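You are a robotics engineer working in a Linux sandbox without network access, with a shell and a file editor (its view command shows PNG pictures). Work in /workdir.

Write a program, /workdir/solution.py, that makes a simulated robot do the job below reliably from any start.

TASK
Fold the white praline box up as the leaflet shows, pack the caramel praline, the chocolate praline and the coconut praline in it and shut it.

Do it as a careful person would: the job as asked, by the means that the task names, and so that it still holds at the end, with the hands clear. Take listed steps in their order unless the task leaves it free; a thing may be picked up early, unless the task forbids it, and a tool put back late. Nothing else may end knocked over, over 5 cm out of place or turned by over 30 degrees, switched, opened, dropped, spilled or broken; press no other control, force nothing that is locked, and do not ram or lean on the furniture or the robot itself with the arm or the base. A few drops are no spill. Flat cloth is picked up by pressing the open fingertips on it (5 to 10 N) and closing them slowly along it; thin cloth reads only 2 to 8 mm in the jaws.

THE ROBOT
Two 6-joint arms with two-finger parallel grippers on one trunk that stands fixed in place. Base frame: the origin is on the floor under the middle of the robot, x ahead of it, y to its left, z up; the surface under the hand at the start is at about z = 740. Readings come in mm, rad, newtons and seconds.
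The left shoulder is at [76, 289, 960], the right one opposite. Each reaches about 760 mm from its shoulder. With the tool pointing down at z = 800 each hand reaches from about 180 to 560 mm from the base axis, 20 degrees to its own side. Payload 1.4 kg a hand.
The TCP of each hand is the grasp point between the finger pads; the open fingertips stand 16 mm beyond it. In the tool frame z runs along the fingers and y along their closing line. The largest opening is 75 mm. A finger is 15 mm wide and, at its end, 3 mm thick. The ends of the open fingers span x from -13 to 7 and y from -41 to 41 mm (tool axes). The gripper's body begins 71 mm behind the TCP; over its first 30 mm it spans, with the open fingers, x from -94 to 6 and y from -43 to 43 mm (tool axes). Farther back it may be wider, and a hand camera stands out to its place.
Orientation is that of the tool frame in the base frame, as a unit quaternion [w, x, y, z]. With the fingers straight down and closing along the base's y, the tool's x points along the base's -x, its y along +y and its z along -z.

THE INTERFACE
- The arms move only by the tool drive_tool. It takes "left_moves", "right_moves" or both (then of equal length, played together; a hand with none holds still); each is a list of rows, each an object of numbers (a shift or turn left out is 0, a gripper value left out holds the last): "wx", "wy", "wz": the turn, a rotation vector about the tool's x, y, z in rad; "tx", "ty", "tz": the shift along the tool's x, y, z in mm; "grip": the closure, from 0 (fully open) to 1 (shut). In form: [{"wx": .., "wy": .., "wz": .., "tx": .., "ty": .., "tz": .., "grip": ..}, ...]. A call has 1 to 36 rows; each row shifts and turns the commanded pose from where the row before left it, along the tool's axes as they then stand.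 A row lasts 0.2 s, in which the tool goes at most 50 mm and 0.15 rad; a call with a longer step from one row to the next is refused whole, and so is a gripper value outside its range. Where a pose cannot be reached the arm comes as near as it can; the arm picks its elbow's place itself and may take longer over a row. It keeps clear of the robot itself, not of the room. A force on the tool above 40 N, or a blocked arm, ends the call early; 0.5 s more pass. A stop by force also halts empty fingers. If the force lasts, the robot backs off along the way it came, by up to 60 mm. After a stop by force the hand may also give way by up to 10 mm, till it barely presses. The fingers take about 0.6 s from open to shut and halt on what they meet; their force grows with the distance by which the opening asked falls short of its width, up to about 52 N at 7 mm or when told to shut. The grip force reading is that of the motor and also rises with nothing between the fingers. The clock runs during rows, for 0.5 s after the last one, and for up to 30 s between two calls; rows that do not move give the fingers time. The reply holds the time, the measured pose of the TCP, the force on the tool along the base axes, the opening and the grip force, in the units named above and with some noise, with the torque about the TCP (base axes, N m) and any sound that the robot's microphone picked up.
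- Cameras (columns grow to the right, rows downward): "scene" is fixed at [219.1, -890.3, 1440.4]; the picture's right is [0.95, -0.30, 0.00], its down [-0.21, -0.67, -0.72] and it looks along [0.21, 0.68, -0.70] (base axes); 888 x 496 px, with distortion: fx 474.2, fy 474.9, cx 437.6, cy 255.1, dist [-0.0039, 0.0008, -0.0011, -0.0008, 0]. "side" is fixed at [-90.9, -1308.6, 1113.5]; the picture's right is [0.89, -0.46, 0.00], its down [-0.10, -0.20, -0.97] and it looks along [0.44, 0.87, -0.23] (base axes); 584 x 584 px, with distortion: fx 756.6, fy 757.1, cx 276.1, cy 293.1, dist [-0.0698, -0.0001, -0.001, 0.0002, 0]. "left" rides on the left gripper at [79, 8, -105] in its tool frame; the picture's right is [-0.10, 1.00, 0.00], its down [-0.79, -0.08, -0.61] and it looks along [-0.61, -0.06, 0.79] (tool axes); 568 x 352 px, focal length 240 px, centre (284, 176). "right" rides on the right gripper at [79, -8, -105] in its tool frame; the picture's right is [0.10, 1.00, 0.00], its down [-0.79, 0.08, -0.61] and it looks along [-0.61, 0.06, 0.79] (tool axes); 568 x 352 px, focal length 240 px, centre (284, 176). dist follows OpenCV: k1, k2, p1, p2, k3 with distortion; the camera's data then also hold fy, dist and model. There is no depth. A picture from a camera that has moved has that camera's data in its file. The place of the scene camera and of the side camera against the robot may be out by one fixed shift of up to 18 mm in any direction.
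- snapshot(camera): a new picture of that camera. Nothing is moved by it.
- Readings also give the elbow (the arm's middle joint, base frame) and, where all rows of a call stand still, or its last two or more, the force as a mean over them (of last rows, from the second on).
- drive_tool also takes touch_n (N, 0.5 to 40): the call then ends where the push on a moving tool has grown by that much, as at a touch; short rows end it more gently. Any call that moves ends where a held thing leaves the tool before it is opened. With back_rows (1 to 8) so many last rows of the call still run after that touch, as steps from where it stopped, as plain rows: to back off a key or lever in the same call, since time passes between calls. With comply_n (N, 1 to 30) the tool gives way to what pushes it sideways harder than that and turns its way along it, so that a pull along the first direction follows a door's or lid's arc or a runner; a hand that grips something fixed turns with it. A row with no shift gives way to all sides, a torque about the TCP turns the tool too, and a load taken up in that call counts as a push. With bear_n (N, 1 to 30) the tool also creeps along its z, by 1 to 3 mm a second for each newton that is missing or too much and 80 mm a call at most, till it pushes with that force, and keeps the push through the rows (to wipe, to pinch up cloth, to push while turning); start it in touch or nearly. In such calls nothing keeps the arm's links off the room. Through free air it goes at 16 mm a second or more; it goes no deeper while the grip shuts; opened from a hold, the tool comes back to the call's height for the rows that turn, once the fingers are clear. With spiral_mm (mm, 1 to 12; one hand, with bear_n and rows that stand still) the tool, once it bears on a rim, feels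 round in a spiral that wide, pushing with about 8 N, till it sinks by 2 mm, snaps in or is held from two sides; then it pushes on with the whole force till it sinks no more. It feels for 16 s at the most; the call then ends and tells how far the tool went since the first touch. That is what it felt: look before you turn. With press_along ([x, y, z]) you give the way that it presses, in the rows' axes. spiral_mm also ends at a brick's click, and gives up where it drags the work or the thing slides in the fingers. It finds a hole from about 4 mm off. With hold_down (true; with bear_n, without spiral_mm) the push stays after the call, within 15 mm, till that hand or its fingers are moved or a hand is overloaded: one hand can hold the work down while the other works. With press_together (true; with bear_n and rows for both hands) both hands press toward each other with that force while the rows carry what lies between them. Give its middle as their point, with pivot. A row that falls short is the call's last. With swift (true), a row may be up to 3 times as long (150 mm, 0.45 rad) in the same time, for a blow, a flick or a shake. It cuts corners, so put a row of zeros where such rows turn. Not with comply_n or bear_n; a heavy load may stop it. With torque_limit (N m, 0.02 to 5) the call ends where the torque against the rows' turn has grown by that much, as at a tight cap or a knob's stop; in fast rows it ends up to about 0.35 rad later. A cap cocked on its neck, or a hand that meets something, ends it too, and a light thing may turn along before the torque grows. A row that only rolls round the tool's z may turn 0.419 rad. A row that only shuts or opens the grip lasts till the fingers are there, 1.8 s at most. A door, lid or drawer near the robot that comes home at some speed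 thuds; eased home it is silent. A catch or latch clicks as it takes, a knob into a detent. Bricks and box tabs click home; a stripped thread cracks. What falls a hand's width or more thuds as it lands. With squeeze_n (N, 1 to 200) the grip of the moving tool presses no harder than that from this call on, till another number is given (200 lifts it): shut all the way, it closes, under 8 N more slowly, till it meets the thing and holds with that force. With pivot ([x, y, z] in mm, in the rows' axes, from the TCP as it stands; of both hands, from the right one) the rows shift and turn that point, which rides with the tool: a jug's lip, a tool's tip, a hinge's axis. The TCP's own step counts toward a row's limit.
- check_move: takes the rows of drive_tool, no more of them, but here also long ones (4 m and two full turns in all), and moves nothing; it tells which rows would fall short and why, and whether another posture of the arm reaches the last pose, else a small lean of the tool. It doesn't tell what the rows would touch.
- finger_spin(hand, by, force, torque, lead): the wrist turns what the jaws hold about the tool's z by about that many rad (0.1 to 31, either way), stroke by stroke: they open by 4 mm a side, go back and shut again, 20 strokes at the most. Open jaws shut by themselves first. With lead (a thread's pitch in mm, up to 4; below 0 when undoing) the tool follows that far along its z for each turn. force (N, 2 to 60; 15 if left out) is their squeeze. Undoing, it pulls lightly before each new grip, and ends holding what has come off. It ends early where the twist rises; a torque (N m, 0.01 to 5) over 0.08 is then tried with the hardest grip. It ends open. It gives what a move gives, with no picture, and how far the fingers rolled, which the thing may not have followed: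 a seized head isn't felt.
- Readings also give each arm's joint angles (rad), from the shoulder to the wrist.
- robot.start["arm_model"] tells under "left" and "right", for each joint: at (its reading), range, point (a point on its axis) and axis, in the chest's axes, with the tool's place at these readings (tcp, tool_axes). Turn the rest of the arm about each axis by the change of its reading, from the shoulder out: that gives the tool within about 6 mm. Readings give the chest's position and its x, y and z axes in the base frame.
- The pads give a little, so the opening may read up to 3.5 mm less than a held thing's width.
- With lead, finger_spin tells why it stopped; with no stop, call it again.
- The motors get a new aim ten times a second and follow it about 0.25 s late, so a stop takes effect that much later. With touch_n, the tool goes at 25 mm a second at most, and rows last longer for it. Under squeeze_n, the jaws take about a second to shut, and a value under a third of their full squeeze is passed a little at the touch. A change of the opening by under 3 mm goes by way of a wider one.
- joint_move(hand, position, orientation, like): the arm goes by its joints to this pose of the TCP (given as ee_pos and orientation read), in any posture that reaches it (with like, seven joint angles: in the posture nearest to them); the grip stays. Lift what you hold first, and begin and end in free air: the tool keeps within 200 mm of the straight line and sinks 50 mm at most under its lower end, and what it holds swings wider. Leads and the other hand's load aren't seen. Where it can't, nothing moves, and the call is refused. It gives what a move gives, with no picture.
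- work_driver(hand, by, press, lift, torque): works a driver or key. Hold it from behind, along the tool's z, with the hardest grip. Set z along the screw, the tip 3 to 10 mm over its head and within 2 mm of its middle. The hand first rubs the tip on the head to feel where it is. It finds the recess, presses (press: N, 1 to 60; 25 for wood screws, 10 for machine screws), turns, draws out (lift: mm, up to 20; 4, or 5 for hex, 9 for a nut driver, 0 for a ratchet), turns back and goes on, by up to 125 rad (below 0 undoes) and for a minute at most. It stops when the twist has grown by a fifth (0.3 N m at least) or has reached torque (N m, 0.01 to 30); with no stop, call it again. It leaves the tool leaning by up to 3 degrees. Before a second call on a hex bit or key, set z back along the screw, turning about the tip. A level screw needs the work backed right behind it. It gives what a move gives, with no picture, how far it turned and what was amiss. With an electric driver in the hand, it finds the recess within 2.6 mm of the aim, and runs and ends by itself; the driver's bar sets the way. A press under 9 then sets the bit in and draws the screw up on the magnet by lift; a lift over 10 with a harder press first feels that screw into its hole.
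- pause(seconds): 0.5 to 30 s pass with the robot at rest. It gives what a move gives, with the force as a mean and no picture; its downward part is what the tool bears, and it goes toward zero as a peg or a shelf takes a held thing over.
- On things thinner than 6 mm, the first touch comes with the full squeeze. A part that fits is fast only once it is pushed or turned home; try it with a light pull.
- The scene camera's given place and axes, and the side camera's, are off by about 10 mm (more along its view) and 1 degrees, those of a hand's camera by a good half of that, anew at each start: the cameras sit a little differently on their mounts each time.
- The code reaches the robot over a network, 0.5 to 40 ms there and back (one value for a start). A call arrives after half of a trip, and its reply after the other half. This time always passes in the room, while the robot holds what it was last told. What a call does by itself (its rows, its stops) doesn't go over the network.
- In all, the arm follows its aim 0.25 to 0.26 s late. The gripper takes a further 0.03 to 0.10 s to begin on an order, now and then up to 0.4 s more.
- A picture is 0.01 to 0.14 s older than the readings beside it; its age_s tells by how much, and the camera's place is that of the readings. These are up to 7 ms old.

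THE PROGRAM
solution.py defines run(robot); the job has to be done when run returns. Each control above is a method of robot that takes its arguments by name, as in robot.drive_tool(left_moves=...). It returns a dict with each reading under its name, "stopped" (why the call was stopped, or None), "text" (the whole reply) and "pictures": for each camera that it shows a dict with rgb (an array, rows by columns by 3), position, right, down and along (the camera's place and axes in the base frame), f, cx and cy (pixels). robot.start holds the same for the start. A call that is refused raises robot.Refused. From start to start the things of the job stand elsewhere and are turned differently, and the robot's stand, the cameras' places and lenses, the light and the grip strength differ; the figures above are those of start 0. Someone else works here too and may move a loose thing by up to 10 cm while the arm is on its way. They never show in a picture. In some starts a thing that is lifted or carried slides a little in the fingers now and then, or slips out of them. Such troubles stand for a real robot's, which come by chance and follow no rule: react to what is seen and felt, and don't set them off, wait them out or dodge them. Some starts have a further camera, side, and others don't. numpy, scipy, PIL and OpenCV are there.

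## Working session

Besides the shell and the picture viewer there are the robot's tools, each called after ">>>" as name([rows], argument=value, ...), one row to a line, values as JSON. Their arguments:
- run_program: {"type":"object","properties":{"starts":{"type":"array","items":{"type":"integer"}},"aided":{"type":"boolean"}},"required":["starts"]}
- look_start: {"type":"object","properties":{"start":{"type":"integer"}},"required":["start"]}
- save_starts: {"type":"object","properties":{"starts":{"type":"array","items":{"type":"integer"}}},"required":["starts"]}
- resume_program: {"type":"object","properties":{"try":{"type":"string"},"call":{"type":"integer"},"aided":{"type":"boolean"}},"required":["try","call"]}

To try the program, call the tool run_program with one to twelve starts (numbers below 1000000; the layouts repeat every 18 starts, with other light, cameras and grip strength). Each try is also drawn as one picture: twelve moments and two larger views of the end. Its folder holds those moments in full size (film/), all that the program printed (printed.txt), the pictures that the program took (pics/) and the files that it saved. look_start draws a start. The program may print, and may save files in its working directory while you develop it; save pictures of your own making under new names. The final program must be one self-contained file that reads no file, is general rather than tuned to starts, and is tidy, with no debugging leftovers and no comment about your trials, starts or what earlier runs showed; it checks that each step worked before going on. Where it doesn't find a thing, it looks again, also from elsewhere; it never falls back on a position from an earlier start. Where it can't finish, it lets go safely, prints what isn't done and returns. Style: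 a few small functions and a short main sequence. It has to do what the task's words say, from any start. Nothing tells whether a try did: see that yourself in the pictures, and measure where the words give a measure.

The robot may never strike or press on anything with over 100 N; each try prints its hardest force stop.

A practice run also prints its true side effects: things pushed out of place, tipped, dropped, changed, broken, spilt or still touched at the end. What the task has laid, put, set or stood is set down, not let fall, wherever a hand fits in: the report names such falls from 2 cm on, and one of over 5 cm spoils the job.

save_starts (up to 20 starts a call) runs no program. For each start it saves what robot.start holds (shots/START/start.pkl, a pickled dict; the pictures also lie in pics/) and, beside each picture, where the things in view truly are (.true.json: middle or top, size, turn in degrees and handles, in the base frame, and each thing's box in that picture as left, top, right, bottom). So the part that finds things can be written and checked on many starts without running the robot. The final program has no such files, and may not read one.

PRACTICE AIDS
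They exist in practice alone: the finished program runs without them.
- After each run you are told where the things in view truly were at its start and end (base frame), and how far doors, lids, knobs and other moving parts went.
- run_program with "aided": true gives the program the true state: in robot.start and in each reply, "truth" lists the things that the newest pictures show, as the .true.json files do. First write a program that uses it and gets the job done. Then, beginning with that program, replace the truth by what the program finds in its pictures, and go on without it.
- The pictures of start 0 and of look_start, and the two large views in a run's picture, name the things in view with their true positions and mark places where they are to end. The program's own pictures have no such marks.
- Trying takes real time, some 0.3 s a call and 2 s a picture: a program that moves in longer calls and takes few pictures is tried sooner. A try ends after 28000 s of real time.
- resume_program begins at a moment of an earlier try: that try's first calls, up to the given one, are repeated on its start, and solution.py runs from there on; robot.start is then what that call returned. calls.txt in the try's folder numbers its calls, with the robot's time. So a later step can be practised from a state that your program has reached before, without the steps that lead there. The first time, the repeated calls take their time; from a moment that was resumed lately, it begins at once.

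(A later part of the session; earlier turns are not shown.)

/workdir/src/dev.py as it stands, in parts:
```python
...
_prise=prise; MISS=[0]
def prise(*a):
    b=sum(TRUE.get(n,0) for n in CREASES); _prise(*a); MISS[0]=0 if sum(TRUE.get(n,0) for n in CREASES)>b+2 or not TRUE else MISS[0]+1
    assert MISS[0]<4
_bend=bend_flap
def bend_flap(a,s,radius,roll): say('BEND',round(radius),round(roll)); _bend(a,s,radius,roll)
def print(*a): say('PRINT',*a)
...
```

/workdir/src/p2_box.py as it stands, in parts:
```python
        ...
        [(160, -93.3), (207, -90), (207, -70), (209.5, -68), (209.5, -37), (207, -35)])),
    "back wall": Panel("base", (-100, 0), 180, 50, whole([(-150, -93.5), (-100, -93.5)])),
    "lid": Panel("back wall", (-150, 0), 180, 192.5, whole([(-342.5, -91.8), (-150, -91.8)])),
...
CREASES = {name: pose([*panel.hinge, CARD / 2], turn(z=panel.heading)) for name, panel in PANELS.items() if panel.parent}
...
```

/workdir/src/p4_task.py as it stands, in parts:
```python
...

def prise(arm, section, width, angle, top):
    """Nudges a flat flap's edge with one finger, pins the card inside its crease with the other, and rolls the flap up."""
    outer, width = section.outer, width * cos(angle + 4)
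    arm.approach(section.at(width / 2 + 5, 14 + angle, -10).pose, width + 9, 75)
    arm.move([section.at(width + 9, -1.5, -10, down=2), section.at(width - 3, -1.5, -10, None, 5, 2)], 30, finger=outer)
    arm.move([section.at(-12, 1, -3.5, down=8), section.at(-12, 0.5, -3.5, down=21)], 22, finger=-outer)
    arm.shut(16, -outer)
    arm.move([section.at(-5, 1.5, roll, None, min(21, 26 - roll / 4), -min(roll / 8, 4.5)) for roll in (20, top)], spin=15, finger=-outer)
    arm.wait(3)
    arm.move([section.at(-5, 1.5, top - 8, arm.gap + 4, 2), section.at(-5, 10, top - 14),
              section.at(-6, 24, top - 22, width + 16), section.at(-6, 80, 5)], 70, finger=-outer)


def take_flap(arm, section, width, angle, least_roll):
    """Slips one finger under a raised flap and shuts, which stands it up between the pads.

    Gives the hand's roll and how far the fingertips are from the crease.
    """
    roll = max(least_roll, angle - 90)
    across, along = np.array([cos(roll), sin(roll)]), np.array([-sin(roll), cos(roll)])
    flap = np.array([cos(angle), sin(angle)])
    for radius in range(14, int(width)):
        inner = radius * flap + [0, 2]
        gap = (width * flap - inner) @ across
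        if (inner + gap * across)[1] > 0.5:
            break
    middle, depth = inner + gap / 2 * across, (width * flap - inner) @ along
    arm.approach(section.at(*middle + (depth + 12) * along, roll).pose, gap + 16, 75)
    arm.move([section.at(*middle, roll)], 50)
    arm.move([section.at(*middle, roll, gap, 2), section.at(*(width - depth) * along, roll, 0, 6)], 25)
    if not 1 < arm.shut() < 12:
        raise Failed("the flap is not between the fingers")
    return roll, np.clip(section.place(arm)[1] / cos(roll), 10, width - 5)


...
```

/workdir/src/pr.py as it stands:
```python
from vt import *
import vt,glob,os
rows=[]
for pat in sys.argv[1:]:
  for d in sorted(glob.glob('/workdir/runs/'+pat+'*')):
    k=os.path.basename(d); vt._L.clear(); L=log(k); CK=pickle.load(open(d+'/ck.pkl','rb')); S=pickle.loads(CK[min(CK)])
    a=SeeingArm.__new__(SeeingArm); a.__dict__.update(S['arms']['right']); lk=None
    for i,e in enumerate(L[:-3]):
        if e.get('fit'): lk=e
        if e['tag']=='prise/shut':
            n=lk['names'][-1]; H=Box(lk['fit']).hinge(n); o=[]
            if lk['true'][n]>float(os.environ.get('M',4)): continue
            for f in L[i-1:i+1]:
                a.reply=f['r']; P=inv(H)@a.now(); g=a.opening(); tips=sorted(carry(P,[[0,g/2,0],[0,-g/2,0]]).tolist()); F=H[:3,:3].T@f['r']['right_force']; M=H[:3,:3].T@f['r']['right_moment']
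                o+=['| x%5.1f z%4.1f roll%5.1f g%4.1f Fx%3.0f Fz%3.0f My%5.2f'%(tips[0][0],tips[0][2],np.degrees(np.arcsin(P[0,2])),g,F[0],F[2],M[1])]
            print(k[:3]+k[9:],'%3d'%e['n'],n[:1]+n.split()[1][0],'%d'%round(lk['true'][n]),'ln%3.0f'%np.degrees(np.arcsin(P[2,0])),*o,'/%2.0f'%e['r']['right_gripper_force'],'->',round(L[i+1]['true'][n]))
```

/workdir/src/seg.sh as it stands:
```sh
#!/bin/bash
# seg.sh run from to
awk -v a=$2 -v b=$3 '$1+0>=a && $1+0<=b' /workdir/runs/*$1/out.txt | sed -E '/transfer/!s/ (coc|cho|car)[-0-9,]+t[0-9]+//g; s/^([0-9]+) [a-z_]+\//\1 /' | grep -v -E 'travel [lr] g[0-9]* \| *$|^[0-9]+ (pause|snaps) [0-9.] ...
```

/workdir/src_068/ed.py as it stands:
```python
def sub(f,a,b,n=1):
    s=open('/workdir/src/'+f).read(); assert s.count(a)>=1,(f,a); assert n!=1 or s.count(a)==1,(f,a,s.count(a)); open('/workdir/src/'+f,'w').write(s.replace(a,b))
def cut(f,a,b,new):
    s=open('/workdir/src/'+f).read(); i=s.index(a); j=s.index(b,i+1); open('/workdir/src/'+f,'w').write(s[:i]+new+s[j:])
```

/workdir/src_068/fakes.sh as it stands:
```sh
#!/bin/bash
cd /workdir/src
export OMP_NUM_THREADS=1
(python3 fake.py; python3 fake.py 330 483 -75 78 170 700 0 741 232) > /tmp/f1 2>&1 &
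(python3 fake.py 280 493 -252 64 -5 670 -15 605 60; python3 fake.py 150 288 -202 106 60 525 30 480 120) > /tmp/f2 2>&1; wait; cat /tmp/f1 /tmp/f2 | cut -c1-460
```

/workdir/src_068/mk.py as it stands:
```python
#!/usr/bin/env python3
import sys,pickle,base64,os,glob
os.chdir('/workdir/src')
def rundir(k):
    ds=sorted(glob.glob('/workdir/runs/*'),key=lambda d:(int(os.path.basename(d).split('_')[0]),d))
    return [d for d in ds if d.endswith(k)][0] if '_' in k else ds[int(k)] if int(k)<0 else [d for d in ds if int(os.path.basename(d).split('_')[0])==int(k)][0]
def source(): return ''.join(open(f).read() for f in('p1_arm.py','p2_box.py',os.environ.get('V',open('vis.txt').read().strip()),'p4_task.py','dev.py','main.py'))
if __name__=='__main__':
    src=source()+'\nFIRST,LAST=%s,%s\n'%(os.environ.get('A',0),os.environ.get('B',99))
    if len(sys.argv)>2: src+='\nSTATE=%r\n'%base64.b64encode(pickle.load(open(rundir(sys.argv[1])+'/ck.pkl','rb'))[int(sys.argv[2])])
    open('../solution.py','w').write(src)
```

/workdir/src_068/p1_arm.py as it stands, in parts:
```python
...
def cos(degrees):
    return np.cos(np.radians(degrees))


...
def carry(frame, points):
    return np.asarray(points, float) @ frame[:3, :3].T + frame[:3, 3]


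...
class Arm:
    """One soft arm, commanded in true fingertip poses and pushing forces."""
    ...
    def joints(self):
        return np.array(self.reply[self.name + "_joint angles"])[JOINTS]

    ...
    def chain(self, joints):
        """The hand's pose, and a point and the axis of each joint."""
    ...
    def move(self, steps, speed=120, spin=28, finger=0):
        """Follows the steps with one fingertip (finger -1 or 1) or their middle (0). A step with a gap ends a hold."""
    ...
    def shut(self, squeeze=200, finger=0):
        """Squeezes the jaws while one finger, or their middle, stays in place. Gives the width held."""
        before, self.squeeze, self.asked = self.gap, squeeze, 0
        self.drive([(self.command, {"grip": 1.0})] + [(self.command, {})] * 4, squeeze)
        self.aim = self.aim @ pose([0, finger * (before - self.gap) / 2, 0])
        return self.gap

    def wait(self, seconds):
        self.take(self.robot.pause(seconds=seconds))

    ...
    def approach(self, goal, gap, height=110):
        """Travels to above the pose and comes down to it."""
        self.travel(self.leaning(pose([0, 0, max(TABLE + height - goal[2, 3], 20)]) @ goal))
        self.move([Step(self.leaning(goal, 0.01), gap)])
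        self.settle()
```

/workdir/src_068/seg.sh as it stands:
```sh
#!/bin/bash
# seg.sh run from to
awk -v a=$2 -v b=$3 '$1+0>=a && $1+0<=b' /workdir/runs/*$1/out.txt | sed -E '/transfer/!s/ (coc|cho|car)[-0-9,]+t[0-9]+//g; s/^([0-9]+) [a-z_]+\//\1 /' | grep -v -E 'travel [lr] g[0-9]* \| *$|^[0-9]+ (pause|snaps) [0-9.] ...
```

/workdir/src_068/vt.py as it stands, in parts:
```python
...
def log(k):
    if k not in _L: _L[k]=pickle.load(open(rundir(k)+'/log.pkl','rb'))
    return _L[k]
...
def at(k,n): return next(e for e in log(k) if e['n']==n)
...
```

View /workdir/view/a.png

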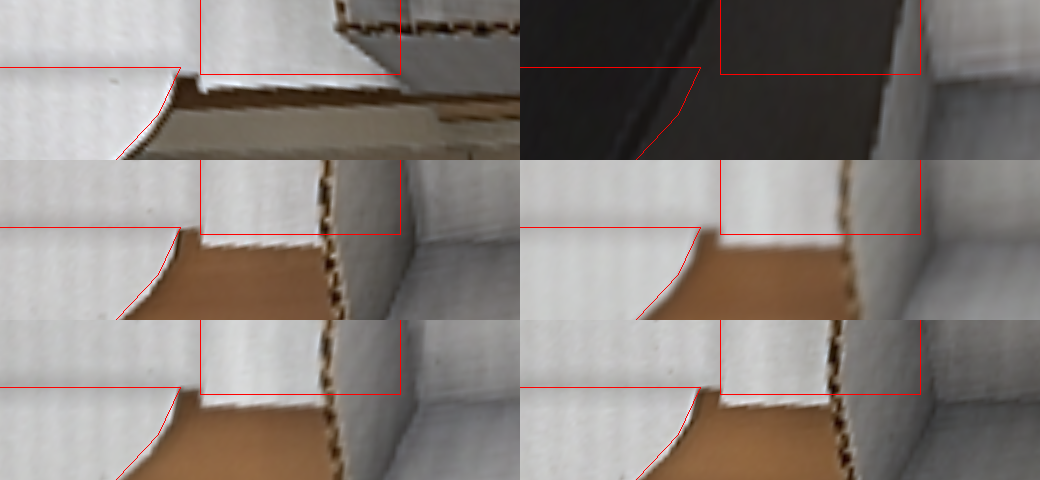

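```bash
cd /workdir/src; sed -i 's/(-150, -93.5), (-100, -93.5)/(-150, -97.5), (-100, -97.5)/' p2_box.py; ./seg.sh 069_start6 241 248 | cut -c1-330; ./seg.sh 068_start2 169 176 | cut -c1-330; ./mk.py; ./fakes.sh | cut -c1-200
```

```text
241 LOOK NS30(28) at 1,-4,-1 sh0.96 0s
243 approach r e 0,0,21 F -1,0,2 g58 |  right hand out of reach, approached as far as the arm can: row 1 (row 1: the arm would meet the robot's body; short by 6.0 mm and 0.017 rad)
244 let_go r e 0,0,0 F -1,1,3 g72 | 
245 withdraw r e -1,1,-3 F -1,0,-2 g72 | 
248 LOOK NS30(28) at 2,-6,-1 sh0.96 0s
169 LOOK NS-39(80) at 5,6,-1 sh0.97 1s
171 approach r e -1,3,-2 F 1,0,3 g70 | 
172 prise r e -3,8,0 F 0,-2,16 g54 | 378,-198 NS79 right hand out of reach, approached as far as the arm can: row 13 (row 13: the arm would meet the robot's body; short by 13.0 mm and 0.035 rad)
173 let_go r e 0,-7,1 F -2,-3,16 g67 | 
174 withdraw r e -10,26,-12 F -1,-2,-4 g68 | 354,-201 h94 NS78
176 travel r e 3,1,2 F -2,1,-2 g75 | 
BEND 11 48;BEND 12 48;BEND 10 48;BEND 18 45;BEND 11 7;== ck 584 end t=923 cpu 10;clearance [(23, ['twist_ear', 'move'], [-94.0, 55.0, -120.0], [100.0, 22.0, -105.0], [[310.0, -0.0, 719.0], [463.0, -78
BEND 11 48;BEND 10 39;BEND 10 48;BEND 17 39;BEND 10 7;== ck 653 end t=1017 cpu 22;clearance [(23, ['twist_ear', 'move'], [-94.0, 55.0, -120.0], [100.0, 22.0, -105.0], [[329.0, -1.0, 718.0], [480.0, -7
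BEND 11 48;BEND 12 48;BEND 10 48;BEND 17 45;BEND 10 7;== ck 584 end t=919 cpu 12;clearance [(18, ['twist_ear', 'move'], [-94.0, 55.0, -120.0], [100.0, -22.0, -105.0], [[324.0, -43.0, 714.0], [474.0, -
BEND 10 48;BEND 19 48;BEND 10 48;BEND 17 48;BEND 12 7;== ck 629 end t=973 cpu 9;clearance [(26, ['twist_ear', 'move'], [-94.0, -55.0, -90.0], [-45.0, 40.0, -45.0], [[410.0, -4.0, 712.0], [340.0, -83.0
```

```bash
cd /workdir/src; python3 - <<'E'
from vt import *
for k,n in(('069_start6',243),('068_start2',172)):
    L=log(k)
    class R: start=L[0]['r']
    a=Arm(R,'right'); e=at(k,n); a.reply=e['r']; H,P,A=a.chain(a.joints()); print(e['true']['x'],e['true']['y'],e['true']['heading'],np.degrees(a.joints())); print(H[:3].round(2).tolist(),P.tolist() and P.round().tolist(),e['cmd'][:3,3]); c=carry(H,[[x, y, z] for x in (-90, 0) for y in (-50, 50) for z in (-105, -165, -235)] + [[95, 0, -125]]); print(c[np.argsort(c[:,0])[:4]].round().tolist())
E
```

```text
357.2957926558212 -184.3244213892884 62.0 [ 55.8  16.4 127.3  36.2 104.3  -3.5]
[[-0.51, -0.83, 0.2, 236.63], [-0.86, 0.49, -0.14, -124.66], [0.01, -0.25, -0.97, 801.12]] [[60.0, -300.0, 919.0], [71.0, -284.0, 960.0], [113.0, -222.0, 1213.0], [222.0, -62.0, 1051.0], [244.0, -29.0, 977.0], [229.0, -67.0, 943.0]] [ 229.8 -125.4  774.3]
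[[147.0, -68.0, 1017.0], [161.0, -77.0, 949.0], [162.0, -189.0, 924.0], [173.0, -86.0, 891.0]]
378.0261786096559 -198.49977154273458 91.0 [ 17.3  12.9 152.5  14.4  91.9 104.1]
[[-0.06, 1.0, 0.01, 249.98], [1.0, 0.06, -0.03, -202.35], [-0.03, 0.01, -1.0, 737.73]] [[60.0, -300.0, 919.0], [79.0, -294.0, 960.0], [135.0, -276.0, 1217.0], [250.0, -241.0, 995.0], [288.0, -229.0, 921.0], [251.0, -242.0, 886.0]] [ 199.3 -229.9  721.3]
[[197.0, -198.0, 972.0], [198.0, -200.0, 902.0], [199.0, -202.0, 842.0], [202.0, -288.0, 975.0]]
```

>>> run_program(starts=[0,3,4,6], aided=true)

```text
start 0: the program ran to its end; ended at 142 s after 78 calls; force stops 0; side effects: none; picture: runs/070_start0/film.png
truly, at the start (base frame, mm): white praline box middle [493.0, -252.0, 741.0], turned 154.0 degrees; caramel praline middle [463.0, 53.0, 758.0], turned -160.0 degrees; white praline box inside top [493.0, -253.0, 743.0], turned 154.0 degrees; chocolate praline middle [436.0, 128.0, 758.0], turned -120.0 degrees; coconut praline middle [408.0, 203.0, 758.0], turned -80.0 degrees; praline board middle [436.0, 128.0, 745.0], turned 20.0 degrees; white praline box right front ear middle [440.0, -84.0, 741.0], turned to -0.0 degrees (shut 90.0, open 0.0); white praline box right side middle [384.0, -199.0, 741.0], turned to 0.0 degrees (shut 90.0, open 0.0); white praline box right back ear middle [329.0, -313.0, 741.0], turned to 0.0 degrees (shut 90.0, open 0.0); white praline box inner wall middle [573.0, -87.0, 741.0], turned to 0.0 degrees (shut 90.0, open 0.0); white praline box wall top middle [561.0, -112.0, 741.0], turned to -0.0 degrees (shut 90.0, open 0.0); white praline box front wall middle [549.0, -138.0, 741.0], turned to -0.0 degrees (shut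 90.0, open 0.0); white praline box back wall middle [438.0, -366.0, 741.0], turned to -0.0 degrees (shut 90.0, open 0.0); white praline box right lid wing middle [283.0, -430.0, 741.0], turned to 0.0 degrees (shut 90.0, open 0.0); white praline box lid middle [385.0, -475.0, 741.0], turned to 0.0 degrees (shut 90.0, open 0.0); white praline box left side middle [603.0, -305.0, 741.0], turned to 0.0 degrees (shut 90.0, open 0.0)
truly, at the end (base frame, mm): white praline box middle [484.0, -249.0, 742.0], turned 153.0 degrees; caramel praline middle [463.0, 53.0, 758.0], turned -160.0 degrees; white praline box inside top [484.0, -250.0, 743.0], turned 153.0 degrees; chocolate praline middle [436.0, 128.0, 758.0], turned -120.0 degrees; coconut praline middle [408.0, 203.0, 758.0], turned -80.0 degrees; white praline box right side middle [376.0, -193.0, 742.0], turned to 0.1 degrees (shut 90.0, open 0.0); white praline box right back ear middle [318.0, -305.0, 742.0], turned to 0.4 degrees (shut 90.0, open 0.0); white praline box back wall middle [426.0, -361.0, 742.0], turned to -0.0 degrees (shut 90.0, open 0.0); white praline box right front ear middle [435.0, -80.0, 742.0], turned to 0.4 degrees (shut 90.0, open 0.0); white praline box front wall middle [542.0, -136.0, 742.0], turned to 0.1 degrees (shut 90.0, open 0.0); white praline box wall top middle [555.0, -111.0, 742.0], turned to -0.0 degrees (shut 90.0, open 0.0); white praline box right lid wing middle [270.0, -421.0, 742.0], turned to 0.0 degrees (shut 90.0, open 0.0); white praline box left side middle [592.0, -304.0, 742.0], turned to -0.0 degrees (shut 90.0, open 0.0); white praline box inner wall middle [568.0, -86.0, 742.0], turned to -0.0 degrees (shut 90.0, open 0.0); white praline box lid middle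 [371.0, -469.0, 741.0], turned to 0.0 degrees (shut 90.0, open 0.0); white praline box left back ear middle [535.0, -417.0, 742.0], turned to 0.0 degrees (shut 90.0, open 0.0)
truly, parts that move: white praline box right front ear turns from 90 (shut) to 0 (open) degrees: -0 at the start, -0 to 0.4 on the way, 0.4 at the end; white praline box right side turns from 90 (shut) to 0 (open) degrees: 0 at the start, 0 to 0.1 on the way, 0.1 at the end; white praline box right back ear turns from 90 (shut) to 0 (open) degrees: 0 at the start, 0 to 0.4 on the way, 0.4 at the end; white praline box inner wall turns from 90 (shut) to 0 (open) degrees: 0 at the start, 0 to 0 on the way, -0 at the end; white praline box wall top turns from 90 (shut) to 0 (open) degrees: -0 at the start, -0 to -0 on the way, -0 at the end; white praline box front wall turns from 90 (shut) to 0 (open) degrees: -0 at the start, -0 to 0.4 on the way, 0.1 at the end; white praline box back wall turns from 90 (shut) to 0 (open) degrees: -0 at the start, -0 to 0.1 on the way, -0 at the end; white praline box right lid wing turns from 90 (shut) to 0 (open) degrees: 0 at the start, 0 to 0 on the way, 0 at the end

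start 3: the program ran to its end; ended at 493 s after 319 calls; force stops 7, the hardest at 48 N; side effects: none; picture: runs/070_start3/film.png
truly, at the start (base frame, mm): white praline box middle [288.0, -202.0, 741.0], turned -164.0 degrees; caramel praline middle [338.0, 266.0, 758.0], turned 6.0 degrees; white praline box inside top [289.0, -203.0, 743.0], turned -164.0 degrees; chocolate praline middle [346.0, 187.0, 758.0], turned 46.0 degrees; coconut praline middle [355.0, 107.0, 758.0], turned 86.0 degrees; white praline box front wall middle [253.0, -80.0, 741.0], turned to -0.0 degrees (shut 90.0, open 0.0); white praline box left front ear middle [369.0, -45.0, 741.0], turned to -0.0 degrees (shut 90.0, open 0.0); white praline box wall top middle [245.0, -53.0, 741.0], turned to -0.0 degrees (shut 90.0, open 0.0); white praline box inner wall middle [237.0, -26.0, 741.0], turned to 0.0 degrees (shut 90.0, open 0.0); white praline box left side middle [405.0, -167.0, 741.0], turned to 0.0 degrees (shut 90.0, open 0.0); praline board middle [346.0, 187.0, 745.0], turned -174.0 degrees; white praline box right side middle [172.0, -236.0, 741.0], turned to 0.0 degrees (shut 90.0, open 0.0); white praline box back wall middle [324.0, -323.0, 741.0], turned to -0.0 degrees (shut 90.0, open 0.0); white praline box left back ear middle [440.0, -289.0, 741.0], turned to 0.0 degrees (shut 90.0, open 0.0); white praline box right back ear middle [207.0, -357.0, 741.0], turned to 0.0 degrees (shut 90.0, open 0.0); praline box leaflet middle [649.0, -212.0, 873.0], turned -77.0 degrees
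truly, at the end (base frame, mm): white praline box middle [371.0, -194.0, 741.0], turned -180.0 degrees; caramel praline middle [338.0, 266.0, 758.0], turned 6.0 degrees; white praline box inside top [371.0, -196.0, 743.0], turned -180.0 degrees; chocolate praline middle [346.0, 187.0, 758.0], turned 46.0 degrees; coconut praline middle [355.0, 107.0, 758.0], turned 86.0 degrees; white praline box right front ear middle [249.0, -67.0, 742.0], turned to 0.4 degrees (shut 90.0, open 0.0); white praline box right side middle [250.0, -195.0, 741.0], turned to -0.0 degrees (shut 90.0, open 0.0); praline board middle [346.0, 187.0, 745.0], turned -174.0 degrees; white praline box front wall middle [370.0, -67.0, 742.0], turned to 0.0 degrees (shut 90.0, open 0.0); white praline box wall top middle [370.0, -39.0, 742.0], turned to 0.0 degrees (shut 90.0, open 0.0); white praline box inner wall middle [370.0, -11.0, 742.0], turned to -0.0 degrees (shut 90.0, open 0.0); red napkin middle [551.0, 310.0, 753.0], its own corners [[619.0, 294.0, 741.0], [626.0, 374.0, 751.0], [450.0, 289.0, 741.0], [558.0, 210.0, 742.0]], 35% lying open; white praline box left front ear middle [472.0, -66.0, 766.0], turned to -0.9 degrees (shut 90.0, open 0.0); white praline box right back ear middle [250.0, -321.0, 742.0], turned to 1.1 degrees (shut 90.0, open 0.0); white praline box left side middle [473.0, -194.0, 766.0], turned to 78.6 degrees (shut 90.0, open 0.0); white praline box back wall middle [372.0, -321.0, 742.0], turned to 0.0 degrees (shut 90.0, open 0.0)
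truly, parts that move: white praline box front wall turns from 90 (shut) to 0 (open) degrees: -0 at the start, -0 to 0.4 on the way, 0 at the end; white praline box left front ear turns from 90 (shut) to 0 (open) degrees: -0 at the start, -4.9 to -0 on the way, -0.9 at the end; white praline box wall top turns from 90 (shut) to 0 (open) degrees: -0 at the start, -0 to -0 on the way, 0 at the end; white praline box inner wall turns from 90 (shut) to 0 (open) degrees: 0 at the start, 0 to 0 on the way, -0 at the end; white praline box left side turns from 90 (shut) to 0 (open) degrees: 0 at the start, 0 to 137.9 on the way, 78.6 at the end; white praline box right side turns from 90 (shut) to 0 (open) degrees: 0 at the start, -0.1 to 0.2 on the way, -0 at the end; white praline box back wall turns from 90 (shut) to 0 (open) degrees: -0 at the start, -0.6 to 0.1 on the way, 0 at the end; white praline box left back ear turns from 90 (shut) to 0 (open) degrees: 0 at the start, -5.1 to 0.1 on the way, -0.9 at the end

start 4: the program ran to its end; ended at 248 s after 143 calls; force stops 0; side effects: none; picture: runs/070_start4/film.png
truly, at the start (base frame, mm): white praline box middle [483.0, -75.0, 741.0], turned 168.0 degrees; caramel praline middle [741.0, 232.0, 758.0], turned -86.0 degrees; white praline box inside top [483.0, -76.0, 743.0], turned 168.0 degrees; chocolate praline middle [662.0, 227.0, 758.0], turned -46.0 degrees; coconut praline middle [582.0, 222.0, 758.0], turned -6.0 degrees; white praline box right side middle [364.0, -49.0, 741.0], turned to 0.0 degrees (shut 90.0, open 0.0); white praline box right back ear middle [338.0, -172.0, 741.0], turned to 0.0 degrees (shut 90.0, open 0.0); white praline box right front ear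 middle [391.0, 76.0, 741.0], turned to -0.0 degrees (shut 90.0, open 0.0); white praline box inner wall middle [522.0, 104.0, 741.0], turned to 0.0 degrees (shut 90.0, open 0.0); white praline box wall top middle [516.0, 77.0, 741.0], turned to -0.0 degrees (shut 90.0, open 0.0); white praline box back wall middle [456.0, -198.0, 741.0], turned to -0.0 degrees (shut 90.0, open 0.0); white praline box front wall middle [510.0, 49.0, 741.0], turned to -0.0 degrees (shut 90.0, open 0.0); white praline box right lid wing middle [321.0, -297.0, 741.0], turned to 0.0 degrees (shut 90.0, open 0.0); white praline box lid middle [431.0, -317.0, 741.0], turned to -0.0 degrees (shut 90.0, open 0.0); praline board middle [662.0, 227.0, 745.0], turned 94.0 degrees; white praline box left side middle [602.0, -100.0, 741.0], turned to 0.0 degrees (shut 90.0, open 0.0)
truly, at the end (base frame, mm): white praline box middle [412.0, -193.0, 741.0], turned -178.0 degrees; caramel praline middle [741.0, 232.0, 758.0], turned -86.0 degrees; white praline box inside top [412.0, -194.0, 743.0], turned -178.0 degrees; chocolate praline middle [662.0, 227.0, 758.0], turned -46.0 degrees; coconut praline middle [582.0, 222.0, 758.0], turned -6.0 degrees; white praline box left side middle [533.0, -188.0, 742.0], turned to 0.3 degrees (shut 90.0, open 0.0); white praline box left back ear middle [538.0, -314.0, 742.0], turned to 0.8 degrees (shut 90.0, open 0.0); white praline box left front ear middle [528.0, -61.0, 742.0], turned to 0.3 degrees (shut 90.0, open 0.0); white praline box back wall middle [417.0, -319.0, 742.0], turned to 0.1 degrees (shut 90.0, open 0.0); white praline box front wall middle [407.0, -66.0, 742.0], turned to 0.0 degrees (shut 90.0, open 0.0); white praline box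 wall top middle [406.0, -38.0, 742.0], turned to -0.0 degrees (shut 90.0, open 0.0); white praline box inner wall middle [405.0, -10.0, 742.0], turned to -0.0 degrees (shut 90.0, open 0.0); white praline box right side middle [298.0, -197.0, 759.0], turned to 45.2 degrees (shut 90.0, open 0.0); white praline box left lid wing middle [533.0, -440.0, 742.0], turned to 0.1 degrees (shut 90.0, open 0.0); white praline box right back ear middle [303.0, -323.0, 759.0], turned to 0.1 degrees (shut 90.0, open 0.0); white praline box right front ear middle [293.0, -70.0, 759.0], turned to -0.0 degrees (shut 90.0, open 0.0)
truly, parts that move: white praline box right side turns from 90 (shut) to 0 (open) degrees: 0 at the start, 0 to 86.4 on the way, 45.2 at the end; white praline box right back ear turns from 90 (shut) to 0 (open) degrees: 0 at the start, 0 to 0.1 on the way, 0.1 at the end; white praline box right front ear turns from 90 (shut) to 0 (open) degrees: -0 at the start, -0 to -0 on the way, -0 at the end; white praline box inner wall turns from 90 (shut) to 0 (open) degrees: 0 at the start, 0 to 0 on the way, -0 at the end; white praline box wall top turns from 90 (shut) to 0 (open) degrees: -0 at the start, -0 to -0 on the way, -0 at the end; white praline box back wall turns from 90 (shut) to 0 (open) degrees: -0 at the start, -0 to 0.5 on the way, 0.1 at the end; white praline box front wall turns from 90 (shut) to 0 (open) degrees: -0 at the start, -0 to 0.3 on the way, 0 at the end; white praline box right lid wing turns from 90 (shut) to 0 (open) degrees: 0 at the start, 0 to 0 on the way, 0 at the end

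start 6: the program ran to its end; ended at 132 s after 78 calls; force stops 0; side effects: none; picture: runs/070_start6/film.png
truly, at the start (base frame, mm): white praline box middle [424.0, -199.0, 741.0], turned 153.0 degrees; caramel praline middle [424.0, 173.0, 758.0], turned -51.0 degrees; white praline box inside top [423.0, -200.0, 743.0], turned 153.0 degrees; chocolate praline middle [362.0, 123.0, 758.0], turned -11.0 degrees; coconut praline middle [300.0, 72.0, 758.0], turned 29.0 degrees; praline board middle [362.0, 123.0, 745.0], turned 129.0 degrees; white praline box right side middle [316.0, -143.0, 741.0], turned to 0.0 degrees (shut 90.0, open 0.0); white praline box right back ear middle [258.0, -255.0, 741.0], turned to 0.0 degrees (shut 90.0, open 0.0); white praline box right front ear middle [375.0, -30.0, 741.0], turned to -0.0 degrees (shut 90.0, open 0.0); white praline box back wall middle [365.0, -311.0, 741.0], turned to -0.0 degrees (shut 90.0, open 0.0); white praline box front wall middle [482.0, -86.0, 741.0], turned to -0.0 degrees (shut 90.0, open 0.0); white praline box wall top middle [495.0, -61.0, 741.0], turned to -0.0 degrees (shut 90.0, open 0.0); white praline box right lid wing middle [209.0, -371.0, 741.0], turned to 0.0 degrees (shut 90.0, open 0.0); white praline box inner wall middle [508.0, -36.0, 741.0], turned to 0.0 degrees (shut 90.0, open 0.0); white praline box left side middle [532.0, -255.0, 741.0], turned to 0.0 degrees (shut 90.0, open 0.0); white praline box lid middle [310.0, -419.0, 741.0], turned to -0.0 degrees (shut 90.0, open 0.0)
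truly, at the end (base frame, mm): white praline box middle [426.0, -204.0, 741.0], turned 150.0 degrees; caramel praline middle [424.0, 173.0, 758.0], turned -51.0 degrees; white praline box inside top [425.0, -205.0, 743.0], turned 150.0 degrees; chocolate praline middle [362.0, 123.0, 758.0], turned -11.0 degrees; coconut praline middle [300.0, 72.0, 758.0], turned 29.0 degrees; white praline box right side middle [321.0, -143.0, 742.0], turned to 0.1 degrees (shut 90.0, open 0.0); white praline box right back ear middle [258.0, -253.0, 742.0], turned to 0.3 degrees (shut 90.0, open 0.0); white praline box right front ear middle [384.0, -33.0, 742.0], turned to 0.3 degrees (shut 90.0, open 0.0); white praline box back wall middle [363.0, -314.0, 742.0], turned to 0.1 degrees (shut 90.0, open 0.0); white praline box front wall middle [489.0, -94.0, 742.0], turned to 0.1 degrees (shut 90.0, open 0.0); white praline box wall top middle [503.0, -69.0, 742.0], turned to -0.0 degrees (shut 90.0, open 0.0); white praline box inner wall middle [517.0, -45.0, 742.0], turned to -0.0 degrees (shut 90.0, open 0.0); white praline box left side middle [532.0, -264.0, 742.0], turned to 0.0 degrees (shut 90.0, open 0.0); white praline box right lid wing middle [204.0, -366.0, 742.0], turned to 0.0 degrees (shut 90.0, open 0.0); praline board middle [362.0, 123.0, 745.0], turned 129.0 degrees; white praline box left back ear middle [469.0, -374.0, 742.0], turned to 0.0 degrees (shut 90.0, open 0.0)
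truly, parts that move: white praline box right side turns from 90 (shut) to 0 (open) degrees: 0 at the start, 0 to 0.2 on the way, 0.1 at the end; white praline box right back ear turns from 90 (shut) to 0 (open) degrees: 0 at the start, 0 to 0.3 on the way, 0.3 at the end; white praline box right front ear turns from 90 (shut) to 0 (open) degrees: -0 at the start, -0 to 0.3 on the way, 0.3 at the end; white praline box back wall turns from 90 (shut) to 0 (open) degrees: -0 at the start, -0 to 0.1 on the way, 0.1 at the end; white praline box front wall turns from 90 (shut) to 0 (open) degrees: -0 at the start, -0 to 0.2 on the way, 0.1 at the end; white praline box wall top turns from 90 (shut) to 0 (open) degrees: -0 at the start, -0 to -0 on the way, -0 at the end; white praline box right lid wing turns from 90 (shut) to 0 (open) degrees: 0 at the start, 0 to 0 on the way, 0 at the end; white praline box inner wall turns from 90 (shut) to 0 (open) degrees: 0 at the start, 0 to 0 on the way, -0 at the end
```

```bash
cd /workdir/src; ./o.py 4
```

```text
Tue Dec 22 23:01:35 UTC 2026
070_start0 [31 stage 0 t=25] 34:NS0 46:NS0 58:NS0 70:NS1 <EXC AssertionError ['fold_sides:959', 'fold_flap:893', 'prise:1337']> [78 end t=142]
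070_start3 [31 stage 0 t=24] 34:FS0 46:FS0 58:FS0 70:FS8 82:FS9 94:FS12 106:FS27 >370,-215 109:FS27 121:FS46 [144 calibrated t=243] 147:FS46 B48 160:FS81 [160 far side t=268] >395,-200 163:FS80 175:FS81 178:NS0 190:NS0 202:NS0 <the right arm: row 3: the force on the tool passed its limit at 40 N > 210:NS0 222:NS0 <the right arm: out of reach> 232:NS0 <the right arm: out of reach> 242:NS0 <the right arm: out of reach> 252:NS0 <the right arm: out of reach> 262:NS0 <the right arm: out of reach> 271:NS0 <the right arm: row 3: the force on the tool passed its limit at 40 N > 279:NS0 <the right arm: out of reach> 288:NS0 <the right arm: out of reach> 298:NS79(0) sh0.69 301:NS1 <the right arm: row 3: the force on the tool passed its limit at 40 N > 309:NS0 <the right arm: out of reach> 319:NS0 <EXC Failed: the near side stays at 0 degrees ['fold_sides:968', 'fold_flap:886', 'angles_below:877']> [319 end t=493]
070_start4 [31 stage 0 t=24] 34:NS0 46:NS10 58:NS25 >395,-200 61:NS24 73:NS47 [96 calibrated t=135] 99:FS0 111:FS0 123:FS0 135:FS0 <EXC AssertionError ['fold_sides:966', 'fold_flap:893', 'prise:1337']> [143 end t=248]
070_start6 [31 stage 0 t=24] 34:NS0 46:NS0 58:NS0 70:NS0 <EXC AssertionError ['fold_sides:959', 'fold_flap:893', 'prise:1337']> [78 end t=132]
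```

```bash
cd /workdir/src; M=13 python3 pr.py 070; ./seg.sh 070_start0 35 56;  ./seg.sh 070_start3 59 104; ./seg.sh 070_start4 35 56; ./seg.sh 070_start4 100 110
```

```text
0700  39 ns 0 ln  1 | x  5.3 z-0.1 roll  0.5 g58.8 Fx  3 Fz 27 My 0.75 | x  6.3 z-0.1 roll -0.8 g43.8 Fx  2 Fz 25 My 0.65 /14 -> 0
0700  51 ns 0 ln  1 | x  4.5 z-0.1 roll  0.4 g58.6 Fx  3 Fz 26 My 0.72 | x  4.6 z-0.3 roll -1.0 g44.5 Fx  2 Fz 25 My 0.69 /13 -> 0
0700  63 ns 0 ln  1 | x  5.8 z-0.8 roll  0.4 g58.6 Fx  2 Fz 25 My 0.95 | x  6.4 z-0.5 roll -0.7 g44.0 Fx  1 Fz 25 My 0.69 /14 -> 0
0700  75 ns 0 ln  1 | x  1.2 z 0.0 roll  0.0 g58.6 Fx  4 Fz 26 My 0.79 | x  2.7 z-0.4 roll -1.2 g45.8 Fx  2 Fz 24 My 0.63 /13 -> 0
0703  39 fs 0 ln -0 | x -5.7 z 0.7 roll -1.6 g58.9 Fx  4 Fz 22 My 0.49 | x -4.3 z 1.3 roll -1.9 g54.2 Fx  2 Fz 22 My 0.46 /16 -> 0
0703  51 fs 0 ln  0 | x -2.8 z 1.2 roll -1.6 g59.1 Fx  4 Fz 21 My 0.50 | x -2.7 z 1.4 roll -1.8 g52.3 Fx  2 Fz 21 My 0.44 /14 -> 0
0703  63 fs 0 ln  0 | x -4.7 z 0.9 roll -1.7 g58.6 Fx  4 Fz 21 My 0.50 | x -4.4 z 0.7 roll -2.1 g53.8 Fx  3 Fz 20 My 0.54 /15 -> 7
0703  75 fs 7 ln  1 | x -5.2 z 1.1 roll -1.8 g58.2 Fx  1 Fz 21 My 0.50 | x -4.8 z 1.1 roll -2.1 g54.0 Fx  1 Fz 22 My 0.45 /14 -> 7
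0703  87 fs 7 ln  1 | x -6.4 z 1.1 roll -1.8 g58.0 Fx  2 Fz 20 My 0.30 | x -5.1 z 1.4 roll -1.9 g54.4 Fx  2 Fz 21 My 0.44 /13 -> 10
0703  99 fs 10 ln  1 | x -3.6 z 1.2 roll -1.4 g56.4 Fx  2 Fz 22 My 0.47 | x -3.0 z 1.6 roll -1.7 g51.8 Fx  2 Fz 20 My 0.41 /10 -> 50
0703 183 ns 0 ln -0 | x 11.2 z-0.6 roll  1.3 g58.5 Fx  5 Fz 36 My 1.63 | x 14.0 z-1.0 roll  0.3 g38.1 Fx  1 Fz 31 My 0.82 /10 -> 0
0703 195 ns 0 ln -0 | x 11.7 z-0.9 roll  1.9 g58.3 Fx  4 Fz 34 My 1.48 | x 13.5 z-1.2 roll  0.3 g39.4 Fx  3 Fz 30 My 0.82 /11 -> 0
0703 215 ns 0 ln  0 | x 10.0 z-0.7 roll  1.6 g58.5 Fx  6 Fz 38 My 1.63 | x 13.0 z-1.5 roll  0.4 g39.7 Fx  3 Fz 33 My 1.30 /15 -> 0
0704  39 ns 0 ln -9 | x -7.3 z-0.3 roll -2.5 g58.9 Fx  6 Fz 25 My 0.87 | x -6.0 z 0.0 roll -2.4 g56.0 Fx  3 Fz 26 My 0.83 /11 -> 10
0704  51 ns 10 ln -9 | x -7.2 z-0.8 roll -2.5 g57.9 Fx  4 Fz 26 My 0.74 | x -7.1 z 0.4 roll -2.7 g54.4 Fx  2 Fz 26 My 0.78 /12 -> 48
0704 104 fs 0 ln -1 | x -2.7 z-1.2 roll -1.2 g58.9 Fx  2 Fz 20 My 0.56 | x -2.4 z-1.7 roll -1.5 g53.7 Fx  2 Fz 20 My 0.55 /12 -> 0
0704 116 fs 0 ln -0 | x  0.5 z-1.3 roll -0.6 g58.7 Fx  2 Fz 21 My 0.57 | x  0.4 z-1.5 roll -1.5 g50.1 Fx  2 Fz 21 My 0.56 /16 -> 0
0704 128 fs 0 ln -0 | x -5.3 z-2.0 roll -1.9 g59.1 Fx  3 Fz 22 My 0.53 | x -4.0 z-1.4 roll -2.0 g55.7 Fx  5 Fz 21 My 0.66 /15 -> 0
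0704 140 fs 0 ln -1 | x -1.4 z-1.9 roll -0.7 g58.8 Fx  7 Fz 20 My 0.65 | x -0.4 z-1.6 roll -1.3 g50.8 Fx  3 Fz 20 My 0.54 /15 -> 0
0706  39 ns 0 ln  1 | x  2.0 z 0.1 roll -0.2 g58.2 Fx  4 Fz 26 My 0.92 | x  2.6 z 0.3 roll -1.1 g46.8 Fx  4 Fz 25 My 0.88 /15 -> 0
0706  51 ns 0 ln  1 | x  0.9 z 0.5 roll -0.2 g58.0 Fx  4 Fz 26 My 0.94 | x  2.0 z 0.2 roll -1.2 g45.8 Fx  3 Fz 26 My 0.85 /15 -> 0
0706  63 ns 0 ln  1 | x -2.9 z 0.4 roll -1.0 g58.9 Fx  2 Fz 25 My 0.76 | x -2.6 z 0.3 roll -1.9 g51.0 Fx  2 Fz 24 My 0.87 /15 -> 0
0706  75 ns 0 ln  1 | x -1.5 z 0.2 roll -1.0 g58.9 Fx  3 Fz 25 My 0.91 | x -0.9 z 0.3 roll -1.8 g49.4 Fx  2 Fz 24 My 0.88 /15 -> 0
36 approach r e 2,3,-3 F 0,2,4 g59 | 
37 prise r e 2,15,-1 F 4,4,7 g59 | 
38 prise r e 4,18,1 F 1,2,27 g59 | 
39 shut r e 0,12,1 F 3,0,25 g44/14 | 492,-252
40 prise r e -1,0,-13 F -2,1,13 g0/14 | 486,-248
42 prise r e -3,3,0 F 1,-6,-1 g65 | 492,-252
44 travel r e 1,0,0 F -4,6,-2 g75 | 
46 LOOK NS0(0) at -1,2,0 sh0.97 0s
48 approach r e 1,2,-3 F 0,-2,4 g59 | 
49 prise r e 3,14,-1 F 2,7,8 g60 | 
50 prise r e 5,16,1 F 1,3,26 g59 | 
51 shut r e 1,10,1 F 1,2,25 g44/13 | 491,-252
52 prise r e -1,-1,-12 F -2,2,14 g0/0 | 484,-249
54 prise r e -2,4,-1 F 2,-7,-2 g65 | 489,-252
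56 travel r e 1,0,0 F 0,0,1 g75 | 
60 approach r e 2,3,0 F -1,-2,3 g59 | 
61 prise r e 1,-6,1 F 2,-8,6 g59 | 
62 prise r e 0,-8,1 F 0,-4,21 g59 | 
63 shut r e 0,-5,1 F 1,-3,20 g54/15 | 
64 prise r e -6,12,-17 F 2,0,10 g0/11 | 292,-202 FS7
66 prise r e 0,-1,-2 F -1,2,0 g66 | 291,-203
68 travel r e 3,0,0 F -4,5,-3 g75 | 
70 LOOK FS8(7) at 16,-1,0 sh0.87 0s
72 approach r e 1,1,0 F 0,0,3 g58 | 
73 prise r e 1,-5,1 F 2,-4,4 g58 | 
74 prise r e 1,-7,1 F 0,-1,21 g58 | 
75 shut r e 0,-5,1 F 0,-1,22 g54/14 | 
76 prise r e -4,5,-10 F 2,0,9 g20/0 | 291,-204
77 pause 3 | 291,-203
78 prise r e -1,-2,-1 F -2,7,0 g64 | 289,-205 h107
80 travel r e 3,1,-2 F -3,4,-2 g75 | 
82 LOOK FS9(7) at 15,-1,-1 sh0.85 0s
84 approach r e -1,4,0 F 0,-1,3 g58 | 
85 prise r e 0,-5,1 F 3,-8,4 g58 | 
86 prise r e 1,-6,1 F 1,-2,20 g58 | 
87 shut r e 0,-5,2 F 0,-2,21 g54/13 | 
88 prise r e -5,7,-13 F 1,0,9 g13/0 | 288,-205 h106 FS10
89 pause 3 | 289,-205
90 prise r e 1,0,-1 F -1,3,-2 g65 | 285,-206 h107
92 travel r e 3,0,-1 F 2,-2,1 g75 | 
94 LOOK FS12(10) at 16,-1,-1 sh0.93 0s
96 approach r e 3,3,-2 F -2,4,3 g56 | 
97 prise r e 2,-6,1 F 4,-8,5 g57 | 
98 prise r e 3,-8,2 F 2,-2,22 g56 | 
99 shut r e 2,-6,2 F 1,-2,20 g52/10 | 
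100 prise r e 0,-1,0 F 0,3,16 g46/10 | 283,-208 FS50
101 pause 3 | 283,-207
102 prise r e 1,0,-1 F -1,3,-1 g64 | 283,-208 FS25
104 travel r e 4,0,0 F 0,0,1 g75 | 
36 approach r e -1,1,0 F 0,1,3 g59 | 
37 prise r e -4,2,-5 F -3,6,4 g59 | 486,-76
38 prise r e -4,6,0 F -3,7,25 g59 | 
39 shut r e -4,6,0 F -1,4,26 g56/11 | 485,-76
40 prise r e -2,-1,-5 F -3,1,17 g35/0 | 482,-75 NS10
41 pause 3 | 464,-74
42 prise r e 0,-1,-1 F 3,-6,-1 g65 | 483,-80 h76
44 travel r e 0,1,1 F -6,4,-4 g75 | 
46 LOOK NS10(10) at 2,-3,0 sh0.96 0s
48 approach r e 0,4,-2 F -1,1,4 g58 | 
49 prise r e -5,2,-6 F -1,6,4 g58 | 485,-80
50 prise r e -4,6,-1 F -2,4,26 g58 | 
51 shut r e -4,5,0 F -1,3,26 g54/12 | 484,-80
52 prise r e -2,0,-2 F -2,2,18 g46/13 | 485,-80 NS48
54 prise r e -1,0,-2 F 2,-6,-1 g64 | 486,-81 NS24
56 travel r e 0,1,-1 F 2,-2,2 g75 | 
101 approach r e 0,-1,2 F 1,-3,1 g59 | 
102 prise r e 2,-8,-1 F 0,-14,4 g59 | 
103 prise r e -1,-9,-1 F 1,-2,20 g59 | 
104 shut r e -1,-7,-1 F 0,-2,20 g54/12 | 405,-192
105 prise r e -5,12,-18 F -1,2,12 g0/0 | 410,-193
107 prise r e 2,2,0 F 0,7,0 g66 | 408,-192
109 travel r e 1,0,2 F -4,6,-3 g75 | 
```

```bash
cd /workdir/src; ./seg.sh 070_start3 222 242 | cut -c1-250; cat > e1.py <<'E'
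from ed import *
cut('p4_task.py','def prise','def take_flap','''def prise(arm, section, width, angle, top):
    """Pins the card at a flat flap's crease, squeezes the flap's edge and rolls it up off the table."""
    inner, width = -section.outer, width * cos(angle + 4)
    arm.approach(section.at(width / 2, 12 + angle, -3).pose, width + 14, 75)
    arm.move([section.at(width / 2, -1, -3), section.at(width / 2, -1, -3.2, down=10), section.at(width / 2, -1, -3.4, None, 21, 4.5),
              section.at(width / 2, -1, -3.8, width - 2, 21, 4.5)], 22, 28, loaded=inner)
    arm.shut(16, inner)
    arm.move([section.at(1, 1.5, roll, None, min(21, 26 - roll / 4), 5 - roll / 5) for roll in (20, top)], spin=15, finger=inner)
    arm.wait(3)
    arm.move([section.at(1, 1.5, top - 8, arm.gap + 4, 2), section.at(1, 10, top - 14),
              section.at(-2, 24, top - 22, width + 14), section.at(-2, 80, 5)], 70, finger=inner)


'''.replace('''    arm.move([section.at(width / 2, -1, -3), section.at(width / 2, -1, -3.2, down=10), section.at(width / 2, -1, -3.4, None, 21, 4.5),
              section.at(width / 2, -1, -3.8, width - 2, 21, 4.5)], 22, 28, loaded=inner)''','''    arm.move([section.at(-7, 0.5, -3), section.at(-7, 0.5, -3, down=10), section.at(-7, 0.5, -3.2, None, 21, 4.5),
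              section.at(0, 0.5, -3.8, width - 2, 21, 4.5)], 22, finger=inner)'''))
sub('dev.py','''    b=sum(TRUE.get(n,0) for n in CREASES); _prise(*a); MISS[0]=0 if sum(TRUE.get(n,0) for n in CREASES)>b+2 or not TRUE else MISS[0]+1
    assert MISS[0]<4
''','''    assert MISS[0]<3
    b=sum(TRUE.get(n,0) for n in CREASES); MISS[0]+=1; _prise(*a)
    if sum(TRUE.get(n,0) for n in CREASES)>b+2 or not TRUE: MISS[0]=0
''')
E
python3 e1.py; ./mk.py; ./fakes.sh | cut -c1-120; H=0.6 python3 vt.py 2 1.4 070_start3:298:t 070_start3:298:f
```

```text
222 LOOK NS0(0) at 15,-2,0 sh0.85 1s
224 approach r e -1,4,0 F 1,0,3 g59 | 
225 prise r e -5,17,-1 F -1,4,16 g59 | 
226 prise r e -6,21,2 F -4,4,34 g59 |  right hand out of reach, approached as far as the arm can: row 6 (row 6: the arm would meet the robot's body; short by 5.0 mm and 0.017 rad)
227 let_go r e 2,3,3 F -1,3,4 g62 | 377,-196 stopped in row 1 (right hand): the force on the tool passed its limit at 48 N (the readings are from after the stop); the commanded pose is now the measured one
230 travel r e 3,0,-2 F -3,2,-2 g62 | 
232 LOOK NS0(-0) at 16,-2,-1 sh0.87 1s
234 approach r e 1,6,-3 F -1,1,4 g59 | 
235 prise r e -2,16,-1 F -2,8,16 g59 | 
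236 prise r e -4,21,1 F -2,2,29 g59 |  right hand out of reach, approached as far as the arm can: row 6 (row 6: the arm would meet the robot's body; short by 6.0 mm and 0.017 rad)
237 let_go r e 4,1,3 F 0,1,3 g62 | 376,-196 stopped in row 1 (right hand): the force on the tool passed its limit at 44 N (the readings are from after the stop); the commanded pose is now the measured one
240 travel r e 2,0,-1 F -4,2,-2 g62 | 
242 LOOK NS0(0) at 15,-3,-1 sh0.87 1s
BEND 11 48;BEND 12 48;BEND 10 48;BEND 18 45;BEND 11 7;== ck 573 end t=921 cpu 10;clearance [(23, ['twist_ear', 'move'], 
BEND 11 48;BEND 10 39;BEND 10 48;BEND 17 39;BEND 10 7;== ck 642 end t=1014 cpu 20;clearance [(23, ['twist_ear', 'move'],
BEND 11 48;BEND 12 48;BEND 10 48;BEND 17 45;BEND 10 7;== ck 573 end t=917 cpu 12;clearance [(18, ['twist_ear', 'move'], 
BEND 10 48;BEND 19 48;BEND 10 48;BEND 17 48;BEND 12 7;== ck 618 end t=971 cpu 9;clearance [(26, ['twist_ear', 'move'], [
```

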